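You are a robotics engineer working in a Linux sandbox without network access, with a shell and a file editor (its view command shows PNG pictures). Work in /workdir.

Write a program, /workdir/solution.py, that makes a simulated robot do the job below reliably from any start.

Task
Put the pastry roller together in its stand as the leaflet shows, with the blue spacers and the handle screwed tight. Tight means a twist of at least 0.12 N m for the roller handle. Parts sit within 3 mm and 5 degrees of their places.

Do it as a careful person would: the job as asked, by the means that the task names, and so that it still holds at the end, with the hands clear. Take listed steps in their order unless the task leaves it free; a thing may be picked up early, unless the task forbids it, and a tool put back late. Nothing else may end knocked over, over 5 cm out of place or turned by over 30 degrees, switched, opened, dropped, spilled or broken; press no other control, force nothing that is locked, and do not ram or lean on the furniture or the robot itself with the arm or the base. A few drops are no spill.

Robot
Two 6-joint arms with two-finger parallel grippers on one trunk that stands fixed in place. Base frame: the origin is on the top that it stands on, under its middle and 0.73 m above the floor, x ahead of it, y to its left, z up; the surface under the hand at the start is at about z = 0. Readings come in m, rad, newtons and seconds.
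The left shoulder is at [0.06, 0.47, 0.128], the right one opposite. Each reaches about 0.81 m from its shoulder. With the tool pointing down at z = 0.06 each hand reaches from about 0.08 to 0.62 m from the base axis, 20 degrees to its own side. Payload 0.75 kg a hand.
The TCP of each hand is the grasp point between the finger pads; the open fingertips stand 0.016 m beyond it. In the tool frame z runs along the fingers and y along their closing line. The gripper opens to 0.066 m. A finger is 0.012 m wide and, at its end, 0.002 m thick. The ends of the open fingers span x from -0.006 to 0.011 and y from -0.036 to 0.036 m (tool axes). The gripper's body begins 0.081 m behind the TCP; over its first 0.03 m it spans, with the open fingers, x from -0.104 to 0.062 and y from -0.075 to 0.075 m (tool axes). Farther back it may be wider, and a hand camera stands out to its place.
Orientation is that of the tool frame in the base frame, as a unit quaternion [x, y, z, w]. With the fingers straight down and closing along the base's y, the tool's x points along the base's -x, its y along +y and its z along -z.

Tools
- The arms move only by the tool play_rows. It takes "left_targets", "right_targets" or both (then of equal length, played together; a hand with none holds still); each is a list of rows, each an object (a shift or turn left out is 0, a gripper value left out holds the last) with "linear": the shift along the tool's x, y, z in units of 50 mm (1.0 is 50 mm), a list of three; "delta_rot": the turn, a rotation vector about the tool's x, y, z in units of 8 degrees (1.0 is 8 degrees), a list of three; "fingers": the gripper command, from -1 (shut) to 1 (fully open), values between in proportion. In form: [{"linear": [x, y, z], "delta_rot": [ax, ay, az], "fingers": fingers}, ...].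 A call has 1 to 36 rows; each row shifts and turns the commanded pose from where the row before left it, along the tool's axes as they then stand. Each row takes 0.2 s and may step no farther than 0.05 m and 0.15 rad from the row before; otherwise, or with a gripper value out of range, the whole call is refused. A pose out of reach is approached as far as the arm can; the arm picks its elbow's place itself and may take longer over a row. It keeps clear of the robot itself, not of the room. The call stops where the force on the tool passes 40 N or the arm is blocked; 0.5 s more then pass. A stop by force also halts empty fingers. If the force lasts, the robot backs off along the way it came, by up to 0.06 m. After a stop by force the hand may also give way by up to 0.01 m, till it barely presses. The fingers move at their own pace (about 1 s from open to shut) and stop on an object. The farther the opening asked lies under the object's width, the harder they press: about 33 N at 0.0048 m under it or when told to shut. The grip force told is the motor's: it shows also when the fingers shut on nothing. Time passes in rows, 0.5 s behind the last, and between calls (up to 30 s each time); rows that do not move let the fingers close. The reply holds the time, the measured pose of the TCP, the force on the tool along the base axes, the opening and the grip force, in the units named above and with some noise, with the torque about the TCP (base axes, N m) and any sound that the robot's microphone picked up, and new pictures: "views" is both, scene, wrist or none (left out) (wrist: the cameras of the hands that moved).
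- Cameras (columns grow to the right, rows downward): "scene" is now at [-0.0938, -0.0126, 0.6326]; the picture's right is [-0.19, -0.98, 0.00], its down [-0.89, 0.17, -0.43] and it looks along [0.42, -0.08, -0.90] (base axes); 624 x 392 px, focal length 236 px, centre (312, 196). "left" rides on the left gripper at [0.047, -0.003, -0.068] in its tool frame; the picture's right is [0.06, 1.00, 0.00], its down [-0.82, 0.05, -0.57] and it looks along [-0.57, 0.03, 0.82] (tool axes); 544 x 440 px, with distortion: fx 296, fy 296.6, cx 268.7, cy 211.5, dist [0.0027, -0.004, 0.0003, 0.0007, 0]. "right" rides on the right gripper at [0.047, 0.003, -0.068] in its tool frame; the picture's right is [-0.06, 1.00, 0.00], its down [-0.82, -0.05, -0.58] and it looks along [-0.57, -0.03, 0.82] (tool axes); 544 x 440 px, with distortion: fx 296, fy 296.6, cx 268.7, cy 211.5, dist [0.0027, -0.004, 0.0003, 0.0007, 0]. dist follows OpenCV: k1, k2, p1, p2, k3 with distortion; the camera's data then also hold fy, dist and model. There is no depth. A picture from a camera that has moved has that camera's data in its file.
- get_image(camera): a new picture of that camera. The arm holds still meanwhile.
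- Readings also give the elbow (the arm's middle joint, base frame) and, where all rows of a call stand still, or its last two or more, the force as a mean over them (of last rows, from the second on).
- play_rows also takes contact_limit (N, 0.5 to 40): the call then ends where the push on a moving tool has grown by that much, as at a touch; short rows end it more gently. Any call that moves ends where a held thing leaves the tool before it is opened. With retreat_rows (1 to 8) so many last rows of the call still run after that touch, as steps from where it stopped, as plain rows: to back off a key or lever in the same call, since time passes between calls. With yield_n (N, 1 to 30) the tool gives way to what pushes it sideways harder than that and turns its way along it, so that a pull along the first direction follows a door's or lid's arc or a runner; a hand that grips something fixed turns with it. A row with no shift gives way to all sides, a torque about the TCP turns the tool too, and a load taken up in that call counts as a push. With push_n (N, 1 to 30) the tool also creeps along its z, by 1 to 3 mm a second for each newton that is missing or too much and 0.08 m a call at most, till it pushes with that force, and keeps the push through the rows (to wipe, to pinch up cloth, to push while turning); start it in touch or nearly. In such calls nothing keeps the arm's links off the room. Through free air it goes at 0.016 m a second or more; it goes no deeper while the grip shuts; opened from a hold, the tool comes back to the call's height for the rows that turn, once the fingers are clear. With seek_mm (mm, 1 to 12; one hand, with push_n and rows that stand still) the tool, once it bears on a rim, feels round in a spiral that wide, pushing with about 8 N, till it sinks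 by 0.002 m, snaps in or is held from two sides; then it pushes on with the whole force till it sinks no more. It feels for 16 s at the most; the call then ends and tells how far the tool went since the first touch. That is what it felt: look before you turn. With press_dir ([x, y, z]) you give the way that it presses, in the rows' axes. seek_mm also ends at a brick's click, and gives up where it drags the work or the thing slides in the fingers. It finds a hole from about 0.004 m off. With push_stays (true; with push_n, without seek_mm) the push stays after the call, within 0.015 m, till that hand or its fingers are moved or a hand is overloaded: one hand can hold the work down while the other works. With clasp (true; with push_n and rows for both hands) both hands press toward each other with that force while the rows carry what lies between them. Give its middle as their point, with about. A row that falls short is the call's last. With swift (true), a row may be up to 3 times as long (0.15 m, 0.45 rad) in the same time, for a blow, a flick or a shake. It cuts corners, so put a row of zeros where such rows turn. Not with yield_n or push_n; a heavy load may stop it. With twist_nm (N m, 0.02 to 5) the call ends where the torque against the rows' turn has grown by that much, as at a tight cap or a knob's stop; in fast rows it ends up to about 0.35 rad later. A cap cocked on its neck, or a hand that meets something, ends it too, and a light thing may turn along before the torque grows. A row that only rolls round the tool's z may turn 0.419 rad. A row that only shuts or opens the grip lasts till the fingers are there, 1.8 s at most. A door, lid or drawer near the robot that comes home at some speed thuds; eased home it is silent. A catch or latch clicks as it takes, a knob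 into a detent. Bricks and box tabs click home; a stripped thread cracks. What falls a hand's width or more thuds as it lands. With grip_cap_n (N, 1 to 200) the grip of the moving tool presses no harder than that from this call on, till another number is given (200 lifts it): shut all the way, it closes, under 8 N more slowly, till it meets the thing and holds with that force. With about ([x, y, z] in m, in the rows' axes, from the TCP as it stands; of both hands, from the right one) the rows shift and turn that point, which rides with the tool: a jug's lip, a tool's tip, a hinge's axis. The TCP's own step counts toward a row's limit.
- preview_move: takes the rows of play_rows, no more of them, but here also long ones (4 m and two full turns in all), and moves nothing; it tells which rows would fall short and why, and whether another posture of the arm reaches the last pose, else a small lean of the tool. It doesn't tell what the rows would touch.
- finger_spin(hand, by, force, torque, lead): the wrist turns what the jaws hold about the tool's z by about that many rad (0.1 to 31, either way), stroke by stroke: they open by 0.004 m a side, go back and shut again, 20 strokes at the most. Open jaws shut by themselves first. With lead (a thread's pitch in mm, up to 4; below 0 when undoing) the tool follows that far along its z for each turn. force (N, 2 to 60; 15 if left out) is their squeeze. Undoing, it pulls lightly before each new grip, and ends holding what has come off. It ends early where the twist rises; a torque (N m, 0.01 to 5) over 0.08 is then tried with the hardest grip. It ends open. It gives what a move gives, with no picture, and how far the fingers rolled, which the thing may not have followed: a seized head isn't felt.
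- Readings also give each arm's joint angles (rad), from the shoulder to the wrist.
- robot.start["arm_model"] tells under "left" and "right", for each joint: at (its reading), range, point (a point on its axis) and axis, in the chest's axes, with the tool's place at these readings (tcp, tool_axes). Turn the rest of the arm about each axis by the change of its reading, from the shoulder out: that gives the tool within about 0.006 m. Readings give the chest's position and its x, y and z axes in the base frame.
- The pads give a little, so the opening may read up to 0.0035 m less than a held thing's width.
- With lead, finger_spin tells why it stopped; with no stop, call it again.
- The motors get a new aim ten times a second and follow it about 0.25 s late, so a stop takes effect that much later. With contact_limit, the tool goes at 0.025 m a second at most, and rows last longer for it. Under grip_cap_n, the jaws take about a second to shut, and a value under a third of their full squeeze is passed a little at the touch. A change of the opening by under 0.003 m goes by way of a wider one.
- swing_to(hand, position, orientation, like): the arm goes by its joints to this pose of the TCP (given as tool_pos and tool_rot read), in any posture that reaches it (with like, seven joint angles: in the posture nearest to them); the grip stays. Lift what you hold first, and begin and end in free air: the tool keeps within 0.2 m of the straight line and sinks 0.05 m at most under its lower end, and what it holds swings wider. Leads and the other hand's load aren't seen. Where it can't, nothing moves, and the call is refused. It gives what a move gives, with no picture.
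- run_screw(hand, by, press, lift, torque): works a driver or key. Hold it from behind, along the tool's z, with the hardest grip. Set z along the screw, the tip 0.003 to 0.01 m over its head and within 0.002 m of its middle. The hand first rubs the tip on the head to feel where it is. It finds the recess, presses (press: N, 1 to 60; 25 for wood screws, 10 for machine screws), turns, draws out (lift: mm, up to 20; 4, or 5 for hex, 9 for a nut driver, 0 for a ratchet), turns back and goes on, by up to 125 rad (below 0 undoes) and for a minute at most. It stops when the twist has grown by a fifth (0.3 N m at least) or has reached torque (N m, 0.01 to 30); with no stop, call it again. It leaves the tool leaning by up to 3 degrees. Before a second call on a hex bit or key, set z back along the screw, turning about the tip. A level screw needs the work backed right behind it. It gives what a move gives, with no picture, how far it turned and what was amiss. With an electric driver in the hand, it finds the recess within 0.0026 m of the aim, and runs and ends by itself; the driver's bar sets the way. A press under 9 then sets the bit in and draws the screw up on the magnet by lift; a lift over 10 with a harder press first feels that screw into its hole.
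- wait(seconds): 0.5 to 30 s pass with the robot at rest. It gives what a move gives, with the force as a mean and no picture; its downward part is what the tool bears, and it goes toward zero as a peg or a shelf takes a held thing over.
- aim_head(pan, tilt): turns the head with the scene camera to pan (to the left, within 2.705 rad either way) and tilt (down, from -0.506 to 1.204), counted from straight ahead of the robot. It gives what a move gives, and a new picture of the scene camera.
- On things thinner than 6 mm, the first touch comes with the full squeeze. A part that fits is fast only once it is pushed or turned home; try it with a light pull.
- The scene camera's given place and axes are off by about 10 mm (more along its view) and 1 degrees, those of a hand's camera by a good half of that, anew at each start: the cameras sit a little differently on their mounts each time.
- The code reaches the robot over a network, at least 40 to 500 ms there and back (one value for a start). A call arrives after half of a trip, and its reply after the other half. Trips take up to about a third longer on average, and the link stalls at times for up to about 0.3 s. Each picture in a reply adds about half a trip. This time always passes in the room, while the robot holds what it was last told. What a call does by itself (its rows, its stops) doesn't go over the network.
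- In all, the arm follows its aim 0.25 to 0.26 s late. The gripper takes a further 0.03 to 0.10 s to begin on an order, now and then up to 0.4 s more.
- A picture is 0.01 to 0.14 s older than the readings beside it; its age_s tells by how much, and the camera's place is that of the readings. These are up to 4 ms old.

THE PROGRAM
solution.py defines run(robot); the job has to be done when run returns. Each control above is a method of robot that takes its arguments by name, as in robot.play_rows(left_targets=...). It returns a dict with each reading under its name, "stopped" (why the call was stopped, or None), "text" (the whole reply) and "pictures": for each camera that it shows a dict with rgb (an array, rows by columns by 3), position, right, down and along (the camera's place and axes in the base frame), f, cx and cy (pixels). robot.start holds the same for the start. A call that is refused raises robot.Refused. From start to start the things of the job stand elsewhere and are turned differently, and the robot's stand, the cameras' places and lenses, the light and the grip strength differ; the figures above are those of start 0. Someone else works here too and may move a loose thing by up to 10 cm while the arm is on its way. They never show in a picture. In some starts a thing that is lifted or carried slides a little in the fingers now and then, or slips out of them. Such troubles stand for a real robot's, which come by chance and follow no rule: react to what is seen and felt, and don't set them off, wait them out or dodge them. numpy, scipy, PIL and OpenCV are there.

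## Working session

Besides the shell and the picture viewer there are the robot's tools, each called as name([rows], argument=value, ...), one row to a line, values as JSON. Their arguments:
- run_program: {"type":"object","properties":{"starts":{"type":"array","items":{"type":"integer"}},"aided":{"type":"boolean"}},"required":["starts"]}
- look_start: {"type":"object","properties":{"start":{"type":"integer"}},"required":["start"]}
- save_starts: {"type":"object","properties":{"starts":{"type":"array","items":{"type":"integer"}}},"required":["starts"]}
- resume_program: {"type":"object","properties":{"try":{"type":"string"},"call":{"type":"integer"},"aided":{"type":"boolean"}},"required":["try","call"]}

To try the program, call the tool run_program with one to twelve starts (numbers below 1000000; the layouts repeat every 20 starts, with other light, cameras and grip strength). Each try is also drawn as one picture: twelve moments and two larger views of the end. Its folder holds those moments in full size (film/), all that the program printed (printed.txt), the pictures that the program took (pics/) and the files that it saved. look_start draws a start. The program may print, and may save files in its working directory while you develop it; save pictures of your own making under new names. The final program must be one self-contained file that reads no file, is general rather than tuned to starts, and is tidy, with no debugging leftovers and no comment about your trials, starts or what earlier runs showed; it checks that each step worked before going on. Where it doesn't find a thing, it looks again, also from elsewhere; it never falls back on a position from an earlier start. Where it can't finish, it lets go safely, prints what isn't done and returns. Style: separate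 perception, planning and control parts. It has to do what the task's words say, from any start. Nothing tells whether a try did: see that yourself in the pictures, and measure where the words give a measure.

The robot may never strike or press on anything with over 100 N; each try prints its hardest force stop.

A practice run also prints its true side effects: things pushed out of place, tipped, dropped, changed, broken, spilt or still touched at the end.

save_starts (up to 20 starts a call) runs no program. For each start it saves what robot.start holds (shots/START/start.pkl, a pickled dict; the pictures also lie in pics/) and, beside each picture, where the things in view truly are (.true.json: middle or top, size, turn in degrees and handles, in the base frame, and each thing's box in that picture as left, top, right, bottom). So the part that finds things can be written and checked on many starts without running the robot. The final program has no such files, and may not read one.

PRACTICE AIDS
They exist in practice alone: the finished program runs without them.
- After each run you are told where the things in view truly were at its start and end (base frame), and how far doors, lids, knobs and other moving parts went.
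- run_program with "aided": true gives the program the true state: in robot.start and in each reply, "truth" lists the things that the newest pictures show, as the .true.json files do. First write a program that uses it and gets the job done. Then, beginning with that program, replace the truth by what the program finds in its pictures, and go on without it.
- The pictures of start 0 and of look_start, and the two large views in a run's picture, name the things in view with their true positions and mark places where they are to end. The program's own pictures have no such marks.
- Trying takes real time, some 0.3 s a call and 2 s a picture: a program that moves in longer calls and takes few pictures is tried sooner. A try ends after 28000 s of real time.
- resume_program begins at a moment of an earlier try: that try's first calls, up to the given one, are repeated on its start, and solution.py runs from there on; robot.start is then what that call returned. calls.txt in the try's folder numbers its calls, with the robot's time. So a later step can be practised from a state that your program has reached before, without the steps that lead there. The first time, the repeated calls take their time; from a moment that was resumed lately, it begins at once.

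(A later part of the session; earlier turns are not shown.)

```bash
cd /workdir && cat src/b_perception.py | sed -n 1,700p | head -c 29500
```

```text
# ======================================================================================
# Perception
# ======================================================================================

HEX_NORMALS = turn(Z, np.arange(6) * 60 * DEG)[:, :3, X]
UP = np.array([0.0, 0.0, 1.0])


def square_grid(reach, step):
    steps = np.linspace(-reach, reach, 2 * int(min(reach / step + 1, 60)) + 1)
    return np.stack(np.meshgrid(steps, steps), -1).reshape(-1, 2)


class View:
    """A picture, its lens, and the best known pose of its camera."""

    def __init__(self, picture):
        self.image = cv2.GaussianBlur(picture["rgb"].astype(np.float32), (0, 0), 0.7)
        self.focal = np.array([picture["f"], picture.get("fy", picture["f"])])
        self.centre = np.array([picture["cx"], picture["cy"]])
        self.lens = np.array(picture.get("dist", np.zeros(5)))
        axes = np.array([picture["right"], picture["down"], picture["along"]]).T
        self.pose = frame(Rotation.from_matrix(axes).as_matrix(), picture["position"])
        self.clear = np.ones(self.image.shape[:2], np.uint8)
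        self.linkage = self.q = self.gap = None

    def ride(self, linkage, q, gap):
        """Places a hand camera's picture by its arm, and masks the fingers in it."""
        self.linkage, self.q, self.gap, self.pose = linkage, q, gap, linkage.camera(q)
        self.clear[:] = 1
        for side in (1, -1):
            pixels = self.project(apply(linkage.jaws, finger_corners(gap, side)))
            for pair in zip(pixels, pixels[1:]):
                self.mask(np.concatenate(pair))
        return self

    def shrunk(self, factor):
        small = copy(self)
        small.image, small.clear = (cv2.resize(layer, None, fx=factor, fy=factor, interpolation=cv2.INTER_AREA)
                                    for layer in (self.image, self.clear))
        small.focal, small.centre = self.focal * factor, (self.centre + 0.5) * factor - 0.5
        return small

    def mask(self, pixels):
        hull = cv2.convexHull(pixels.round().astype(np.int32))
        cv2.fillConvexPoly(self.clear, hull, 0)
        cv2.polylines(self.clear, [hull], True, 0, 6)

    def cover(self, thing):
        """Masks a thing that the hand holds in front of the camera."""
        for part in thing.shape.sections:
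            ends = np.vstack([rim_points(part, z, MM)[0] for z in (part.low, part.high)])
            self.mask(self.pixels(apply(thing.pose, ends)))

    def project(self, points):
        flat = np.clip(points[..., :2] / np.maximum(points[..., 2:], MM), -2, 2)
        x, y = flat[..., 0], flat[..., 1]
        square = x * x + y * y
        k1, k2, p1, p2, k3 = self.lens
        gain = 1 + square * (k1 + square * (k2 + square * k3))
        bent = np.stack([x * gain + 2 * p1 * x * y + p2 * (square + 2 * x * x),
                         y * gain + 2 * p2 * x * y + p1 * (square + 2 * y * y)], -1)
        return bent * self.focal + self.centre

    def pixels(self, world_points):
        return self.project(apply(inv(self.pose), world_points))

    def shows(self, pixels):
        column, row = np.moveaxis(pixels.round().astype(int), -1, 0)
        rows, columns = self.clear.shape
        inside = (column >= 3) & (column < columns - 3) & (row >= 3) & (row < rows - 3)
        inside[inside] = self.clear[row[inside], column[inside]] > 0
        return inside

    def colours(self, pixels):
        return cv2.remap(self.image, pixels.astype(np.float32), None, cv2.INTER_LINEAR,
                         borderMode=cv2.BORDER_REPLICATE)

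    def slopes(self, pixels, colour):
        """Image gradients in one colour direction, with strong edges levelled to unit length."""
        last = np.array(self.clear.shape[::-1]) - 1
        left, top = np.clip(pixels.min((0, 1)) - 5, 0, last).astype(int)
        right, bottom = np.clip(pixels.max((0, 1)) + 5, 0, last).astype(int)
        part = np.s_[top:bottom + 1, left:right + 1]
        channel = self.image[part] @ unit(np.float32(colour))
        across, down = cv2.Sobel(channel, -1, 1, 0), cv2.Sobel(channel, -1, 0, 1)
        gain = self.clear[part] / (np.hypot(across, down) + 24)
        slope = cv2.GaussianBlur(np.dstack([across * gain, down * gain]), (0, 0), 1.0)
        return cv2.remap(slope, np.float32(pixels - (left, top)), None, cv2.INTER_LINEAR)


def first_hit(part, eye, rays, grow):
    """Where each ray enters a section, in lengths of the ray; infinite where it misses."""
    radius = part.radius + grow
    slabs = [(UP, part.low - grow, part.high + grow)]
    near, far = np.zeros(len(rays)), np.full(len(rays), np.inf)
    if part.hexagon:
        slabs += [(normal, -radius, radius) for normal in HEX_NORMALS[:3]]
    else:
        a, b = (rays[:, :2] ** 2).sum(1) + 1e-15, rays[:, :2] @ eye[:2]
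        root = np.sqrt(np.maximum(b * b - a * (eye[:2] @ eye[:2] - radius ** 2), 0))
        near, far = np.maximum((-b - root) / a, 0), (-b + root) / a
    for normal, low, high in slabs:
        ends = (np.array([[low], [high]]) - eye @ normal) / (rays @ normal + 1e-15)
        near, far = np.maximum(near, ends.min(0)), np.minimum(far, ends.max(0))
    return np.where(near < far, near, np.inf)


def unhidden(view, points, things, grow):
    """Which points, given in the camera's frame, have none of the things in front of them."""
    free = np.ones(len(points), bool)
    for thing in things:
        camera = inv(thing.pose) @ view.pose
        for part in thing.shape.sections:
            free &= first_hit(part, camera[:3, 3], points @ camera[:3, :3].T, grow) > 1
    return free


def rim_points(part, z, step):
    count = int(np.clip(2 * np.pi * part.radius / step, 18, 92)) | 1
    if part.hexagon:
        normals = np.repeat(HEX_NORMALS, count // 6, 0)
        along = np.tile((np.arange(count // 6) + 0.5) / (count // 6) - 0.5, 6)[:, None]
    else:
        normals, along = turn(Z, np.arange(count) * 2 * np.pi / count)[:, :3, X], 0
    tangents = np.cross(UP, normals)
    return part.radius * (normals + along * tangents) + z * UP, tangents


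def flank_points(part, eye, step):
    away, bearing = max(norm(eye[:2]), 1e-6), np.arctan2(eye[Y], eye[X])
    seen = (part.high - part.low) * away / norm(eye - UP * (part.low + part.high) / 2)
    count = int(min(40, seen / step)) if away > 1.16 * part.radius else 0
    heights = np.linspace(part.low, part.high, 2 * count + 1)[1::2]
    if part.hexagon:
        angles, radius = (np.arange(6) + 0.5) * 60 * DEG, part.radius / np.cos(30 * DEG)
    else:
        angles = bearing + np.array([1, -1]) * np.arccos(min(part.radius / away, 1))
        radius = part.radius
    points = radius * turn(Z, angles)[:, None, :3, X] + heights[:, None] * UP
    return points.reshape(-1, 3), UP


def edge_points(shape, eye, step):
    """Rows of point, tangent, inner point, colour and roughness on the edges seen from eye."""
    rows = []

    def add(points, tangents, inner, colour, rough=0.0, free=np.inf):
        """Adds an edge that counts where the ray to it runs free for that share of its length."""
        block = np.tile(np.concatenate([np.zeros(6), inner, colour, (rough, free)]), (len(points), 1))
        block[:, :3], block[:, 3:6] = points, tangents
        rows.append(block)

    for start, end, inner, colour in shape.lines:
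        count = int(np.clip(norm(end - start) / step / 2, 4, 60))
        add(np.linspace(start, end, count + 2)[1:-1], unit(end - start), inner, colour)
    for part in shape.sections:
        for edge in (rim_points(part, part.low, step), rim_points(part, part.high, step),
                     flank_points(part, eye, step)):
            add(*edge, UP * (part.low + part.high) / 2, part.colour, part.rough)
    for rim in shape.rims:
        if eye[Z] > rim.high and rim.radius - shape.bore > 1.1 * step:
            add(*rim_points(rim, rim.high, step), UP * rim.high, rim.colour, rim.rough, 0.995)
    if shape.bore > 1.5 * step:
        for z, other_z in np.array([(MM, shape.height - MM), (shape.height - MM, MM)]):
            points, tangents = rim_points(Section(shape.bore, z, z), z, step / 2)
            beyond = eye + (points - eye) * (other_z - eye[Z]) / (z - eye[Z])
            through = norm(beyond[:, :2], axis=1) < shape.bore
            add(points[through], tangents[through], UP * z, (0, 0, 0), free=0)
    edges = np.vstack(rows)
    for part in shape.sections:
        edges = edges[first_hit(part, eye, edges[:, :3] - eye, -0.02 * MM) >= edges[:, -1]]
    edges[:, 9:12] = unit(edges[:, 9:12])
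    return edges[:, :-1]


class Outline:
    """The edges that a thing should show in a view, as pixels with outward normals."""

    def __init__(self, view, thing, others=(), whole=False):
        self.view, self.pose = view, inv(view.pose) @ thing.pose
        eye = inv(self.pose)[:3, 3]
        self.scale = view.focal[0] / norm(eye - UP * thing.shape.height / 2)
        rows = edge_points(thing.shape, eye, 3 / self.scale)
        ahead = apply(self.pose, rows[:, :3])
        keep = (ahead[:, Z] > 0.01) & (whole | view.shows(view.project(ahead)))
        keep &= unhidden(view, ahead, [other for other in others if other is not thing], MM)
        self.share = keep.mean() if len(keep) else 0.0
        self.points, tangents, inner, self.colour, rough = np.hsplit(rows[keep], [3, 6, 9, 12])
        self.pixels, self.shiny = self.image_of(self.points), self.colour.min(1) > 0
        along = unit(self.image_of(self.points + 1e-5 * tangents) - self.pixels)
        inward = self.image_of(self.points + 0.01 * (inner - self.points)) - self.pixels
        self.normals = along[:, ::-1] * (1, -1)
        self.normals *= -np.sign((inward * self.normals).sum(1))[:, None]
        self.noise = np.hypot(0.45, rough[:, 0] * view.focal[0] / ahead[keep, Z])

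    def image_of(self, points):
        return self.view.project(apply(self.pose, points))

    def response(self, shifts):
        """Mean agreement of the picture's edges with the outline, for each way its pixels shift."""
        total, places = np.zeros(len(shifts)), shifts.reshape(len(shifts), -1, 2) + self.pixels
        for colour in np.unique(self.colour, axis=0):
            group, signed = (self.colour == colour).all(1), colour.any() and colour.min() <= 0
            ways = [colour] if signed else [WOOD] if colour.any() else [SHADE, WOOD]
            inward = [-np.einsum("spi,pi->sp", self.view.slopes(places[:, group], way), self.normals[group])
                      for way in ways]
            total += (inward[0] if signed else np.abs(inward).mean(0) - 0.1).sum(1)
        return total / max(len(self.points), 12)

    def best_shift(self, reach):
        shifts = square_grid(reach, 1.5)
        score = self.response(shifts)
        return shifts[score.argmax()], score.max()

    def gaps(self, reach, moved=(0, 0)):
        """Pixels from each point to the nearby edge along its normal; NaN where there is none."""
        if not len(self.points):
            return np.zeros(0)
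        steps = np.arange(-reach - 1, reach + 1.1, 0.5)
        start = self.pixels + moved
        profile = self.view.colours(start[:, None] + self.normals[:, None] * steps[:, None])
        change, steps = profile[:, :-2] - profile[:, 2:], steps[2:-2]
        strength = np.where(self.colour.any(1)[:, None], (change * self.colour[:, None]).sum(2),
                            norm(change, axis=2))
        strength[self.shiny] = norm(change - 0.8 * change.mean(2, keepdims=True), axis=2)[self.shiny]
        before, here, after = strength[:, :-2], strength[:, 1:-1], strength[:, 2:]
        peaks = here * (here >= before) * (here > after) * (here > 3)
        best = np.arange(len(here)), (peaks * np.exp(-0.5 * (steps / (reach + 0.5)) ** 2)).argmax(1)
        bend = np.minimum(before[best] - 2 * here[best] + after[best], -1e-6)
        gap = steps[best[1]] + 0.25 * (before[best] - after[best]) / bend + self.normals @ moved
        return np.where((peaks[best] > 0) & self.view.shows(start), gap, np.nan)

    def jacobian(self):
        """Pixels that each point moves along its normal as the thing shifts and turns."""
        moved = self.image_of(apply(nudge(1e-6 * np.eye(6)), self.points))
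        return ((moved - self.pixels) * self.normals).sum(2).T / 1e-6

    def matched(self):
        return np.abs(self.gaps(4)) < 0.5 + 2 * self.noise


def edge_equations(jacobian, gaps, noise, step, tolerance):
    """Robust normal equations of one outline; blur may swell or shift it by a part of a pixel."""
    left = gaps - jacobian[:, :6] @ step
    weight = 1 / (noise ** 2 + tolerance ** 2) / (1 + (left / np.hypot(1.5 * noise, tolerance)) ** 2) ** 1.5
    matrix, vector = jacobian.T @ (weight[:, None] * jacobian), jacobian.T @ (weight * gaps)
    blur = matrix[:6, 6:] @ inv(matrix[6:, 6:] + np.eye(3))
    return matrix[:6, :6] - blur @ matrix[6:, :6], vector[:6] - blur @ vector[6:]


def adjust(sightings, place, deviations, reaches, others=(), search=0):
    """Finds the parameters with which the outlines of all (view, thing) sightings fit best.

    place(x) sets the poses of views and things; x is zero beforehand, give or take deviations.
    With search, each outline first looks that many pixels around for its match.
    """
    def relative(x):
        place(x * deviations)
        return inv(np.array([v.pose for v, _ in sightings])) @ np.array([t.pose for _, t in sightings])

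    x, free = np.zeros(len(deviations)), np.nonzero(deviations)[0]
    for reach in reaches:
        moved = [relative(x + 1e-3 * np.eye(len(x))[i]) for i in free]
        back = inv(relative(x))
        links = np.stack([as_six(back @ pose) / 1e-3 for pose in moved], -1)
        edges = []
        for (view, thing), link in zip(sightings, links):
            outline = Outline(view, thing, others, whole=search > 0)
            offset, score = outline.best_shift(search) if search else (np.zeros(2), 1)
            gaps = outline.gaps(reach, offset)
            seen = np.isfinite(gaps)
            if score > 0.3 and seen.sum() > 5:
                swell = np.hypot(0.3, 0.1 * MM * outline.scale)
                jacobian = np.c_[outline.jacobian(), np.full(len(gaps), swell), 0.12 * outline.normals]
                edges.append((link, jacobian[seen], gaps[seen], outline.noise[seen]))
        step = np.zeros(len(free))
        for tolerance in np.geomspace(max(search, reach / 2), reach / 6, 10 if search else 3):
            matrix, vector = np.eye(len(free)), -x[free]
            for link, *edge in edges:
                block, pull = edge_equations(*edge, link @ step, tolerance)
                matrix, vector = matrix + link.T @ block @ link, vector + link.T @ pull
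            step = np.linalg.solve(matrix, vector)
        x[free] += step
        search = 0
    place(x * deviations)


def placer(deviations):
    """The place function and the deviations for adjusting each key's pose by its own six."""
    starts = np.array([item.pose for item in deviations])

    def place(x):
        for item, pose in zip(deviations, starts @ nudge(x.reshape(-1, 6))):
            item.pose = pose
    return place, np.concatenate(list(deviations.values()))


def share_of(matched):
    return matched.sum() / max(len(matched), 20)


def support(views, thing, others=()):
    """The share of a thing's visible outline that lies on edges of the pictures."""
    return share_of(np.concatenate([Outline(view, thing, others).matched() for view in views]))


def hunt(thing, views, reach):
    """Slides a thing, level, to where the views match its outline best; returns how well they do."""
    outlines = [Outline(view, thing, whole=True) for view in views]
    shifts = np.insert(square_grid(reach, 1.5 / outlines[0].scale), Z, 0, 1)
    score = np.zeros(len(shifts))
    for view, outline in zip(views, outlines):
        if len(outline.points):
            centre = apply(thing.pose, outline.points.mean(0))
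            score += outline.response(view.pixels(centre + shifts) - view.pixels(centre))
    thing.pose = shift(*shifts[score.argmax()]) @ thing.pose
    return score.max() / len(views)


def grope(thing, views):
    """Shifts and swivels a long thing by turns, ever less, to where the views match it best."""
    draws = np.random.default_rng(0).normal(size=(1500, 6))
    draws[0] = 0
    pivot = shift(z=thing.shape.rests[0][1])
    for size, deviations in product((1, 0.6, 0.25), (spread(6, 6, 0, 0), spread(0, 0, 8, 0))):
        moves = pivot @ nudge(size * deviations * draws) @ inv(pivot)
        score = -0.004 * size * (draws[:, deviations > 0] ** 2).sum(1)
        for view in views:
            outline = Outline(view, thing, whole=True)
            if len(outline.points):
                shifts = outline.image_of(apply(moves, outline.points)) - outline.pixels
                score += outline.response(shifts) / len(views)
        thing.pose = thing.pose @ moves[score.argmax()]


def find_flats(thing, views, others=(), doubt=np.inf):
    """Turns a six-sided thing so that its corners lie where its smooth shading is broken."""
    part = max(thing.shape.sections, key=lambda part: part.hexagon * (part.high - part.low))
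    corners = turn(Z, (np.arange(360) + 30) * DEG)
    heights = np.linspace(part.low + 2 * MM, part.high - 3 * MM, 24)[:, None] * UP
    ridge = heights + (part.radius / np.cos(30 * DEG), 0, 0)
    evidence = np.zeros(60)
    for view in views:
        poses = inv(view.pose) @ thing.pose @ corners
        points = apply(poses, ridge + (MM, 0, 0))
        rays = unit((points @ poses[:, :3, :3])[..., :2])
        seen = (rays[..., X] < -0.8) & view.shows(view.project(points))
        seen[seen] = unhidden(view, points[seen], [thing, *others], 0.5 * MM)
        pixel = norm(points.mean((0, 1))) / view.focal[0]
        steps = pixel * np.array([(-0.58 * abs(step), step, 0) for step in range(-2, 3)])
        across = np.log([view.colours(view.project(apply(poses, ridge + step))) + 10 for step in steps])
        profile = (across * seen[..., None]).sum(2) / (seen.sum(1)[:, None] + 4)
        breaks = norm(np.diff(profile, 2, axis=0), axis=(0, 2))
        evidence += breaks.reshape(6, 60).max(0) * MM / pixel
    evidence = sum(weight * np.roll(evidence, step) for step, weight in enumerate((1, 2, 3, 2, 1), -2))
    turns = wrap(np.arange(60), 60) * DEG
    thing.pose = thing.pose @ turn(Z, turns[(evidence / (1 + (turns / doubt) ** 2)).argmax()])


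def find_jaws(views):
    """Sees where the open fingers stand in front of a hand's camera, and so where that is mounted."""
    linkage, blend = views[0].linkage, copy(views[0])
    blend.image = sum(view.image for view in views) / len(views)
    blend.pose, blend.clear = np.eye(4), np.ones_like(blend.clear)
    shape, fits = finger_shape(np.mean([view.gap for view in views])), []
    for depth in np.arange(-27, 28, 6) * MM:
        fingers = Thing(shape, shift(z=depth) @ inv(linkage.mount))
        adjust([(blend, fingers)], *placer({fingers: spread(5, 5, .4, .4)}), (14, 8, 4, 2, 2), search=70)
        fits.append((support([blend], fingers), fingers.pose))
    score, linkage.jaws = max(fits, key=first)
    linkage.errors[14:17] = inv(linkage.jaws @ linkage.mount)[:3, 3]
    for view in views:
        view.ride(linkage, view.q, view.gap)
    return score


def landmarks_of(bench):
    kinds = (STAND, RED_SPACER, SPACER, WHEEL)
    return [bench.board] + [thing for thing in bench.things if thing.upright and thing.shape in kinds]


def calibrate(views, landmarks, searches):
    """Fits the arms' errors, the fixed cameras and the landmarks' places to all the views."""
    linkages = list(dict.fromkeys(view.linkage for view in views if view.linkage))
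    count = len(Linkage.ERROR_SPREAD)
    for search in searches:
        loose = {view: spread(12, 20, 1.2, 1.2) for view in views if not view.linkage}
        for thing in landmarks:
            loose[thing] = spread(10, 0, 0, 5 * (thing.shape.hexagonal or thing.shape is BOARD))
        place_loose, deviations = placer(loose)
        starts = [linkage.errors for linkage in linkages]

        def place(x):
            place_loose(x[count * len(linkages):])
            for i, linkage in enumerate(linkages):
                linkage.errors = starts[i] + x[i * count:(i + 1) * count]
                riders = [view for view in views if view.linkage is linkage]
                for view, pose in zip(riders, linkage.camera(np.array([v.q for v in riders]))):
                    view.pose = pose

        sightings = [(view, thing) for view in views for thing in landmarks
                     if (not search if thing.shape is BOARD else Outline(view, thing).share > 0.3)]
        adjust(sightings, place, np.r_[np.tile(Linkage.ERROR_SPREAD, len(linkages)), deviations],
               (4,) if search else (6, 3, 2), () if search else landmarks, search)
    return np.median([support([view], thing, landmarks) for view, thing in sightings])


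class Chart:
    """A view redrawn as a map of the bench, in log colours relative to the board's wood."""
    STEP, LEVEL = 2 * MM, 19 * MM
    xy = np.moveaxis(np.mgrid[-0.1:0.66:STEP, -0.66:0.66:STEP], 0, -1)
    # How each shape stands out: weights of red, green and blue, its core's width, its rim's radius.
    MARKS = {WHEEL: ((.6, .4, 1), 36, 42), SPACER: ((-.8, 0, .8), 14, 22),
             RED_SPACER: ((1, -1, 0), 14, 27), STAND: ((-.7, 0, 0), 80, 78),
             HANDLE: ((2, -2.2, 0), 16, 46), AXLE: ((2, -2.2, 0), 16, 46)}

    def __init__(self, view, board=None, known=()):
        self.view = view
        points = np.dstack([self.xy, np.full(self.xy.shape[:2], self.LEVEL)])
        pixels = view.pixels(points)
        self.seen = view.shows(pixels)
        local = apply(inv(board.pose if board else shift(0.3)), points)[..., :2]
        inner = self.seen & (np.abs(local) < BOARD_SIZE * (0.48 if board else 0.33)).all(-1)
        self.logs = np.log(view.colours(pixels) + 4)
        self.logs -= np.median(self.logs[inner], 0) if inner.any() else self.logs
        self.logs[~self.seen] = 0
        behind, aside = local[..., X] - BOARD_SIZE[X] / 2, np.abs(local[..., Y])
        leaflet = (behind > 0) & (aside < 0.24 + 0.5 * behind)
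        self.bench = self.seen & ~leaflet & (aside < BOARD_SIZE[Y] / 2 + 0.23)
        for thing in known:
            self.blank(thing)

    def at_height(self, xy, z):
        eye = self.view.pose[:3, 3]
        return np.r_[eye[:2] + (xy - eye[:2]) * (eye[Z] - z) / (eye[Z] - self.LEVEL), z]

    def board(self):
        tint = np.abs(self.logs - self.logs[..., 1:2])
        wood = self.seen & (tint < (0.09, 1, 0.13)).all(-1) & (self.logs[..., 1] > -0.7)
        wood = cv2.morphologyEx(wood.astype(np.uint8), cv2.MORPH_OPEN, np.ones((13, 13)))
        count, labels = cv2.connectedComponents(wood)
        patch = max((self.xy[labels == i] for i in range(1, count)), key=len, default=np.zeros((1, 2)))
        centre, size, angle = cv2.minAreaRect(patch.astype(np.float32))
        if np.abs(np.sort(size) - BOARD_SIZE).max() > 0.09:
            return None
        yaw = wrap(angle * DEG + (size[0] > size[1]) * np.pi / 2, np.pi)
        return Thing(BOARD, shift(*self.at_height(np.array(centre), BOARD_TOP)) @ turn(Z, yaw))

    def blank(self, thing):
        """Takes a known thing off the map, but not the stand's plate, as a part may lie on that."""
        near = norm(self.xy - thing.middle[:2], axis=-1) < 0.2
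        local = apply(inv(thing.pose), np.vstack([self.view.pose[:3, 3],
                                                  np.insert(self.xy[near], Z, self.LEVEL, 1)]))
        near[near] = np.isfinite([first_hit(part, local[0], local[1:] - local[0], 3 * MM)
                                  for part in thing.shape.sections if part is not PLATE]).any(0)
        self.logs[near], self.bench[near] = 0, False

    def spots(self, shape):
        """The places that stand out from all around them as the shape would, the clearest first."""
        weights, core, rim = self.MARKS[shape]
        mark = np.maximum(self.logs @ np.float32(weights), 0)
        soft = cv2.blur(mark, (5, 5))
        steps = turn(Z, np.arange(8) * 45 * DEG)[:, :2, X] * rim * MM / self.STEP
        around = np.sort([np.roll(soft, step, (0, 1)) for step in steps.round().astype(int)], 0)
        score = (cv2.blur(mark, (int(core * MM / self.STEP) | 1,) * 2) - around[-2]) * self.bench
        peaks = (score == cv2.dilate(score, np.ones((int(1.6 * rim * MM / self.STEP) | 1,) * 2)))
        peaks &= score > 0.12
        return sorted(zip(score[peaks], self.xy[peaks]), key=lambda spot: -spot[0])

    def guesses(self, shape, rest, xy, floor):
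        """The poses of a shape that rests in this way at a spot, those that suit the picture first."""
        (tilt, height), scored = rest, []
        step, reach = (5 if shape is AXLE else 15, 24 * MM) if tilt and shape.hexagonal else (15, 9 * MM)
        place = self.at_height(xy, floor + height)
        pixels = reach * self.view.focal[0] / norm(self.view.pose[:3, 3] - place)
        view = self.view.shrunk(np.clip(15 / pixels, 0.1, 1))
        for yaw in np.arange(0, 360 if tilt else 60 if shape.hexagonal else 1, step) * DEG:
            thing = Thing(shape, shift(*place) @ turn(Z, yaw) @ turn(Y, tilt) @ shift(z=-shape.rests[0][1]))
            scored.append((hunt(thing, [view], reach), thing))
        if tilt:
            scored = [scored[i - 1] for i in range(len(scored))
                      if scored[i - 1][0] >= max(scored[i - 2][0], scored[i][0])]
        return [thing for _, thing in sorted(scored, key=first, reverse=True)]


def fit(thing, views, deviations, reaches, others=()):
    """Fits one thing to the views and returns how well they bear it out."""
    adjust([(view, thing) for view in views], *placer({thing: deviations}), reaches, others)
    return support(views, thing, others)


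def fit_resting(thing, views, others):
    """Like fit, for a thing at rest. Standing upright is the likelier way to rest and scores more."""
    if thing.tumbled:
        find_flats(thing, views, others)
        return 0.95 * fit(thing, views, spread(1, 2, 0.5, 0), (5, 3, 2), others)
    if not thing.upright:
        return 0.88 * fit(thing, views, spread(3, 6, 6, 0), (5, 3, 2, 2), others)
    deviations = spread(8, 0.3, 1.5 * (thing.shape is AXLE), 8 * (thing.shape is STAND))
    score = fit(thing, views, deviations, (5, 3, 2), others)
    if thing.shape in (AXLE, HANDLE):
        for _ in range(2):
            find_flats(thing, views, others)
            score = fit(thing, views, spread(1, 0, 0, 0), (3, 2), others)
    return score


def likeliest(shape, rests, xy, chart, views, bench, known):
    """Score and pose of the shape at a spot of the chart, as the nearest views bear it out best."""
    place = np.r_[xy, 0]
    guesses = [guess for rest in rests
               for guess in chart.guesses(shape, rest, xy, bench.floor(place))[:2 if rest in TUMBLES else 3]]
    near = sorted(views, key=lambda view: norm(view.pose[:3, 3] - place))
    near = [view for view in near if view.shows(view.pixels(place[None]))[0]
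            and Outline(view, guesses[0], known).share > 0.6][:5] or [chart.view]
    for guess in guesses:
        if guess.tumbled:
            grope(guess, near)
    scores = [fit_resting(guess, near, known) for guess in guesses]
    dbg(" find", shape.name, xy * 1000, np.array(scores), len(near))
    return max(zip(scores, guesses), key=first)


def find(wanted, views, bench):
    """As many of the wanted shapes, all of one colour, as the views show beside the known things."""
    wanted, found = list(wanted), []
    known = [thing for thing in bench.things if thing.shape is not CUP or AXLE not in wanted]
    for view in views:
        if not wanted:
            break
        chart = Chart(view, bench.board, known + found)
        spots, scene = chart.spots(wanted[0])[:len(wanted) + 1], (chart, views, bench, known)
        fits = {shape: [likeliest(shape, shape.rests, xy, *scene) for _, xy in spots]
                for shape in dict.fromkeys(wanted)}
        if AXLE in fits and all(score < 0.55 for score, _ in fits[AXLE]):
            fits[AXLE] = [max(upright, likeliest(AXLE, TUMBLES, xy, *scene), key=first)
                          for upright, (_, xy) in zip(fits[AXLE], spots)]
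        merit = np.array([[(score + 0.3 * contrast) * (score > 0.5)
                           for (score, _), (contrast, _) in zip(fits[shape], spots)] for shape in wanted])
        pairs = zip(*linear_sum_assignment(merit, maximize=True))
        for thing in [fits[wanted[i]][spot][1] for i, spot in pairs if merit[i, spot]]:
            wanted.remove(thing.shape)
            found.append(thing)
    return found


def find_stand(bench, views):
    bench.stand = next(iter(find([STAND], views, replace(bench, stand=None, loose=[]))), bench.stand)


def take_stock(bench, views):
    """Finds all the loose parts afresh."""
    bench.loose = []
    for shapes in ((RED_SPACER,), (SPACER,), (WHEEL,), (AXLE, HANDLE)):
        bench.loose += find([shape for shape in KIT[len(bench.built):] if shape in shapes], views, bench)
    for t in bench.things[3:]: dbg('stock', t.shape.name, t.middle * 1000, tilt_of(t.pose) / DEG, yaw_of(t.pose) / DEG)


def find_again(bench, thing, view):
    """The pose that a loose thing has in a close view; it may have been moved since it was seen.

    The known pose is favoured, most of all a tilted one, which has been seen from several sides.
    """
    rest, seen = bench.w
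```

```bash
cd /workdir && cat src/c_planning.py
```

```text
# ======================================================================================
# Planning
# ======================================================================================

def box_points(xs, ys, zs, step=14):
    axes = [np.linspace(a, b, int(np.ceil((b - a) / step)) + 1) for a, b in (xs, ys, zs)]
    grid = np.stack(np.meshgrid(*axes), -1).reshape(-1, 3)
    return grid[((grid == grid.min(0)) | (grid == grid.max(0))).any(1)] * MM


# The hand without its fingers: slide, camera, wrist, and the housing opposite the camera.
HAND_BODY = np.vstack([
    box_points((-28, 28), (-75, 75), (-110, -68)),
    box_points((35, 62), (-12, 12), (-84, -64), 8),
    box_points((-35, 35), (-35, 35), (-230, -125), 24),
    np.array([(x, y, z) for y in range(-39, 40, 13) for x, z in (
        (-40, -104), (-53, -98), (-66, -92), (-80, -86), (-93, -93), (-105, -101), (-111, -113),
        (-112, -126), (-90, -137), (-65, -145))]) * MM])
CAMERA_PLACE = np.array([47, 0, -68]) * MM


def lean(heading, tilt):
    """The hand with PINCH at the origin, tilted to point along the heading, the camera on top.

    A negative tilt points it the other way, with the camera underneath.
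    """
    return turn(Z, heading + np.pi) @ turn(Y, np.pi + tilt) @ shift(*-PINCH)


def surface_points(shape):
    return np.vstack([rim_points(part, z, 1)[0][::2] for part in shape.sections
                      for z in np.linspace(part.low, part.high, 2 + int((part.high - part.low) / 0.02))])


def clearance(bench, linkage, q, gap, load=None, taking=None):
    """Spare room in each posture; the fingers may meet the floor and the thing they are taking."""
    hands = linkage.hand(q)
    levels = np.array([np.interp(np.linspace(-16, 58, 11) * MM, -FINGER[:, 0], column)
                       for column in FINGER.T]).T
    tips = np.vstack([finger_corners(gap, side, levels).reshape(-1, 3) for side in (1, -1)])
    if load:
        tips = np.vstack([tips, apply(load.pose, surface_points(load.shape))])
    forearm = apply(linkage.elbow(q), np.linspace(0, linkage.fore, 9)[:, None] * UP)
    spare = np.full(len(q), 0.05)
    for points, margin, over_floor, skip in ((apply(hands, tips), 1 * MM, -3 * MM, taking),
                                             (apply(hands, HAND_BODY), 7 * MM, 7 * MM, None),
                                             (forearm, 45 * MM, 45 * MM, None)):
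        height = points[..., Z] - bench.floor(points) - over_floor
        spare = np.minimum(spare, np.minimum(bench.room(points, skip) - margin, height).min(-1))
    return spare


def joint_line(start, end, step=0.05):
    return np.linspace(start, end, int(np.abs(end - start).max() / step) + 2)


def straight_line(linkage, start, end, step=5 * MM):
    """Postures that take the hand from one pose to another along a straight line."""
    six = as_six(inv(start) @ end)
    count = int(max(norm(six[:3]) / step, norm(six[3:]) / 0.05)) + 2
    return linkage.joints(start @ nudge(np.linspace(0, 1, count)[:, None] * six))


def plan_route(bench, linkage, start, goal, gap, load=None, margin=12 * MM):
    """The lowest way from posture to posture that keeps clear: up, across and down again."""
    here, there = linkage.hand(start), linkage.hand(goal)
    ends = clearance(bench, linkage, np.array([start, goal]), gap, load)

    def lift(pose, z):
        leg = straight_line(linkage, pose, shift(z=max(z - pose[Z, 3], 0)) @ pose, 10 * MM)
        good = linkage.freedom(leg) > min(0, linkage.freedom(leg[0])) - 0.01
        spare = clearance(bench, linkage, leg, gap)
        good &= spare > min(margin, spare[0]) - 2 * MM
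        return leg[:max(1, np.cumprod(good).sum())]

    for drawn_in in (0, 0.3, 0.6):
        for z in np.arange(min(here[Z, 3], there[Z, 3]), 0.48, 0.04):
            up, down = lift(here, z), lift(there, z)
            via = (up[-1] + down[-1]) / 2 + drawn_in * np.array([0, -1, 0.8, 0, 0.2, 0])
            across = np.vstack([joint_line(up[-1], via), joint_line(via, down[-1])])
            places = linkage.hand(across)[:, None, :3, 3]
            gone = norm(places - np.array([here, there])[:, :3, 3], axis=-1)
            needed = np.minimum((ends - 2 * MM + 0.2 * gone).min(1), margin)
            if (clearance(bench, linkage, across, gap, load) > needed).all():
                return np.vstack([up, across, down[::-1]])
    if margin > 0:
        return plan_route(bench, linkage, start, goal, gap, load, 0)
    raise Setback("there is no clear way for the arm")


def park_posture(linkage):
    x, y = linkage.shoulder[:2]
    return linkage.joints(shift(x + 0.24, y + 0.03 * np.sign(y), 0.25) @ lean(np.pi, 0))


def tour_postures(bench, linkage, heights, count, random, target=None):
    """Postures, as unlike as may be, from which a hand's camera sees a target, or else the board."""
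    tries, side = 700, np.sign(linkage.shoulder[Y])
    hands = lean(random.uniform(-np.pi, np.pi, tries), random.uniform(-15, 35, tries) * DEG)
    looks = (hands @ linkage.mount)[:, :3, Z]
    if target is None:
        spots = random.uniform((-0.06, -0.03, 0), (0.03, 0.2, 0), (tries, 3)) * (1, side, 1)
        target = apply(bench.board.pose, spots)
    hands[:, :3, 3] = target + looks * (random.uniform(*heights, tries) / looks[:, Z])[:, None]
    q = linkage.joints(hands)
    q = q[(linkage.freedom(q) > 0.1) & (clearance(bench, linkage, q, FULL_GAP) > 0.03)]
    if len(q) < count:
        raise Setback("the hand has nowhere to look from")
    chosen = [q[:, 5].argmin(), q[:, 5].argmax()]
    while len(chosen) < count:
        apart = norm((q[:, None] - q[chosen]) * (1, 1.5, 1, 1.5, 1.5, 0.5), axis=-1)
        chosen.append(apart.min(1).argmax())
    return sorted(q[chosen], key=lambda posture: posture[5])


def drawn_back(hands, share=1.0):
    """The poses from which hands reach in: up and back, in the plane between their fingers."""
    across = hands[..., :3, Y]
    back, up = unit(np.cross(across, UP)), unit(UP - across * across[..., Z:])
    wristward = 0.1 * hands[..., :3, X] - hands[..., :3, Z]
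    back *= np.sign((back * wristward).sum(-1, keepdims=True))
    return frame(position=np.asarray(share)[..., None] * (40 * MM * back + 55 * MM * up)) @ hands


def effort(bench, linkage, hands, gap, taking=None):
    """The cost of each row of hand poses; infinite where one is out of reach or has no room."""
    q = linkage.joints(hands)
    freedom = linkage.freedom(q).min(1)
    able = (freedom > 0) & (np.abs(np.diff(q, axis=1)) < 1.5).all((1, 2))
    spare = np.full(len(q), -1.0)
    if able.any():
        room = clearance(bench, linkage, q[able].reshape(-1, 6), gap, taking=taking)
        spare[able] = room.reshape(able.sum(), -1).min(1)
    cost = np.exp(-np.abs(freedom) / 0.15) + np.exp(-np.abs(spare) / (5 * MM))
    return np.where(spare > 0, cost + 2 * linkage.levers(q)[:, 0, 0] + 0.2 * np.abs(q[:, 0, 3]), np.inf)


@dataclass(frozen=True)
class Hold:
    """How a part is held: how far up, how wide it is there, and the hand's tilts, best first."""
    height: float
    width: float
    tilts: tuple


HOLDS = {WHEEL: Hold(15 * MM, 22 * MM, (29, 20, 38, 10)),
         SPACER: Hold(3.2 * MM, 24 * MM, (29, 20, 38, 10)),
         AXLE: Hold(76 * MM, 8 * MM, (-33, -40)),
         HANDLE: Hold(14 * MM, 24 * MM, (-15, -23, -31, -6))}
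LYING_TILTS = (-55, 55, -70, 70, -85, 85)
SPARE_TILTS = (48, 0, -20, -42)  # good enough to get a part out of a tight spot
# How much wider than a part the fingers open: to take it, with and without room, and to leave it.
TAKING_PLAYS, LEAVING_PLAY = (20 * MM, 11 * MM), 12 * MM
APPROACH = 10 * MM


@dataclass
class Grasp:
    thing: Thing
    linkage: Linkage
    pose: np.ndarray  # of the hand, in the thing's frame
    gap: float
    final: bool  # whether the thing can be mounted as it is then held

    @property
    def hand(self):
        return self.thing.pose @ self.pose

    def follow(self, pose):
        """Goes along with the thing to a newly seen pose. False if that calls for a new plan."""
        before, turned = self.hand, yaw_of(inv(self.thing.pose) @ pose)
        self.thing.pose = pose
        if self.thing.shape is not HANDLE:
            self.pose = turn(Z, -turned) @ self.pose
        change = as_six(shift(*-PINCH) @ inv(before) @ self.hand @ shift(*PINCH))
        return norm(change[:3]) < 8 * MM and norm(change[3:]) < 15 * DEG


def hands_on(thing, tilt):
    """The poses, in a thing's own frame, in which a hand of this tilt to its axis can take it."""
    headings = np.arange(30, 390, 60 if thing.shape is HANDLE else 15) * DEG
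    poses = shift(z=HOLDS[thing.shape].height) @ lean(headings, tilt)
    if thing.tumbled:
        poses = np.concatenate([shift(z=out * MM) @ poses @ shift(z=6 * MM) for out in (4, 30, 60)])
    elif thing.lying:
        poses = shift(z=2 * MM) @ poses @ shift(z=3 * MM)
        if thing.shape.bore:
            poses = np.concatenate([poses, shift(z=thing.shape.height) @ turn(X, np.pi) @ poses])
    return poses


def plan_grasp(bench, postures, thing, play, final):
    """The grasp that suits both taking a thing and mounting it, or else standing it up; or None.

    postures tells for each linkage how it stands now.
    """
    best, hold = (np.inf, None), HOLDS[thing.shape]
    gap, plan_use = hold.width + play, plan_mounting if final else plan_standing
    tilts = LYING_TILTS if thing.lying else hold.tilts + SPARE_TILTS * (not final)
    for rank, tilt in enumerate(tilts):
        poses = hands_on(thing, tilt * DEG)
        hands = drawn_back(thing.pose @ poses[:, None], (0, 0.2, 0.5, 1))
        for linkage, q in postures.items():
            costs = 0.6 * rank + effort(bench, linkage, hands, gap, thing)
            costs += 0.25 * np.sqrt(np.abs(linkage.joints(hands[:, -1]) - q).max(1))
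            costs += 20 * poses[:, Z, 3] * thing.tumbled
            for i in np.argsort(costs)[:4 if thing.shape is AXLE else 1]:
                if costs[i] < best[0]:
                    load = Thing(thing.shape, inv(poses[i]))
                    cost = costs[i] + plan_use(bench.without(thing), linkage, load)[0]
                    best = min(best, (cost, Grasp(thing, linkage, poses[i], gap, final)), key=first)
    return best[1]


def right_way_up(load):
    """The load's pose; a ring is alike at both ends, and its foot is the end away from the hand."""
    if load.shape.bore and load.pose[Z, Z] > 0:
        return load.pose @ shift(z=load.shape.height) @ turn(X, np.pi)
    return load.pose


def beside(load):
    """Two shifts of the hand, sideways and level, that show its camera what is under the load."""
    pose = right_way_up(load)
    level = unit(np.cross(pose[:3, Z], (0, 1, 0)))
    sight_normal = np.array([np.cos(18 * DEG), 0, np.sin(18 * DEG)])
    off = (pose[:3, 3] - APPROACH * pose[:3, Z] - CAMERA_PLACE) @ sight_normal
    slope = level @ sight_normal
    along = np.clip(off * slope / (slope ** 2 + 0.02), -30 * MM, 90 * MM)
    return frame(position=along * level + np.array([(0, 45, 0), (0, -45, 0)]) * MM)


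def plan_mounting(bench, linkage, load):
    """Cost and pose of the load at the entry, turned so that the arm can bring it down there."""
    poses = bench.entry @ turn(Z, np.arange(0, 360, 60 if load.shape is AXLE else 10) * DEG)
    depth = min(bench.entry[Z, 3] - bench.seat[Z, 3], 60 * MM)
    hands = poses[:, None] @ shift(z=np.array([APPROACH, -depth])) @ inv(right_way_up(load))
    hands = np.concatenate([hands[:, :1] @ beside(load), hands, drawn_back(hands[:, 1:])], 1)
    costs = effort(bench, linkage, hands, HOLDS[load.shape].width + LEAVING_PLAY)
    return costs.min(), poses[costs.argmin()]


def plan_depth(bench, linkage, load, entry):
    """How far the hand can lead a part down before its own body would meet the axle's tip."""
    depths = np.linspace(0, bench.entry[Z, 3] - bench.seat[Z, 3], 40)
    q = linkage.joints(entry @ shift(z=-depths) @ inv(load.pose))
    clear = clearance(bench, linkage, q, HOLDS[load.shape].width) > 0
    return depths[np.cumprod(clear | (depths < 60 * MM)).sum() - 1]


def plan_standing(bench, linkage, load):
    """Cost and pose of the load upright on a free spot that both arms reach, or the axle in its cup."""
    spots = apply(bench.board.pose, np.insert(square_grid(0.12, 0.035) * (1, 2.2), Z, 0, 1))
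    if load.shape is AXLE:
        spots = np.array([thing.pose[:3, 3] for thing in bench.fixed if thing.shape is CUP])
    room = bench.room(spots + 10 * MM * UP)
    costs = 3 * norm(spots[:, :2] - (0.2, 0), axis=1) + 3 * np.exp(-(room - 0.03) / 0.02)
    chosen = np.argsort(costs + 10 * (room < 0.035))[:8]
    poses = (frame(position=spots[chosen, None]) @ turn(Z, np.arange(12) * 30 * DEG)).reshape(-1, 4, 4)
    hands = drawn_back(poses[:, None] @ inv(right_way_up(load)), (0, 0.5, 1))
    costs = costs[chosen].repeat(12) + effort(bench, linkage, hands, HOLDS[load.shape].width + LEAVING_PLAY)
    return costs.min(), poses[costs.argmin()]


def plan_fetch(bench, postures, shape):
    """A grasp for one of the loose things of this shape, by choice an upright one near the stand."""
    things = bench.of(shape)
    things.sort(key=lambda thing: (not thing.upright, norm(thing.middle - bench.stand.middle)))
    for final, play, thing in product((True, False), TAKING_PLAYS, things):
        grasp = plan_grasp(bench, postures, thing, play, final)
        if grasp:
            return grasp
    raise Setback(f"no {shape.name} is within reach" if things else f"no {shape.name} is in sight")


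def spin_posture(linkage, handle, tilt):
    """The posture with the fingers along two flats and the wrist's axis through the handle's."""
    foot = handle.pose[:3, 3]
    inward = np.arctan2(*(linkage.shoulder - foot)[[Y, X]])
    tool = shift(*foot) @ shift(z=13 * MM) @ lean(inward, -tilt) @ shift(PINCH[X])
    q = linkage.joints(tool @ linkage.mount @ nudge(linkage.errors[14:]) @ linkage.jaws)
    q[5] += wrap(yaw_of(linkage.hand(q)) - yaw_of(handle.pose) - 30 * DEG, 60 * DEG)
    return q


def plan_spin(linkages, handle):
    """The linkage that can stand most upright over the handle, and the tilt that it needs."""
    for tilt in np.arange(20) * DEG:
        for linkage in linkages:
            if linkage.freedom(spin_posture(linkage, handle, tilt)) > 0.1:
                return linkage, tilt
    raise Setback("the stand is too far away to turn the handle")
```

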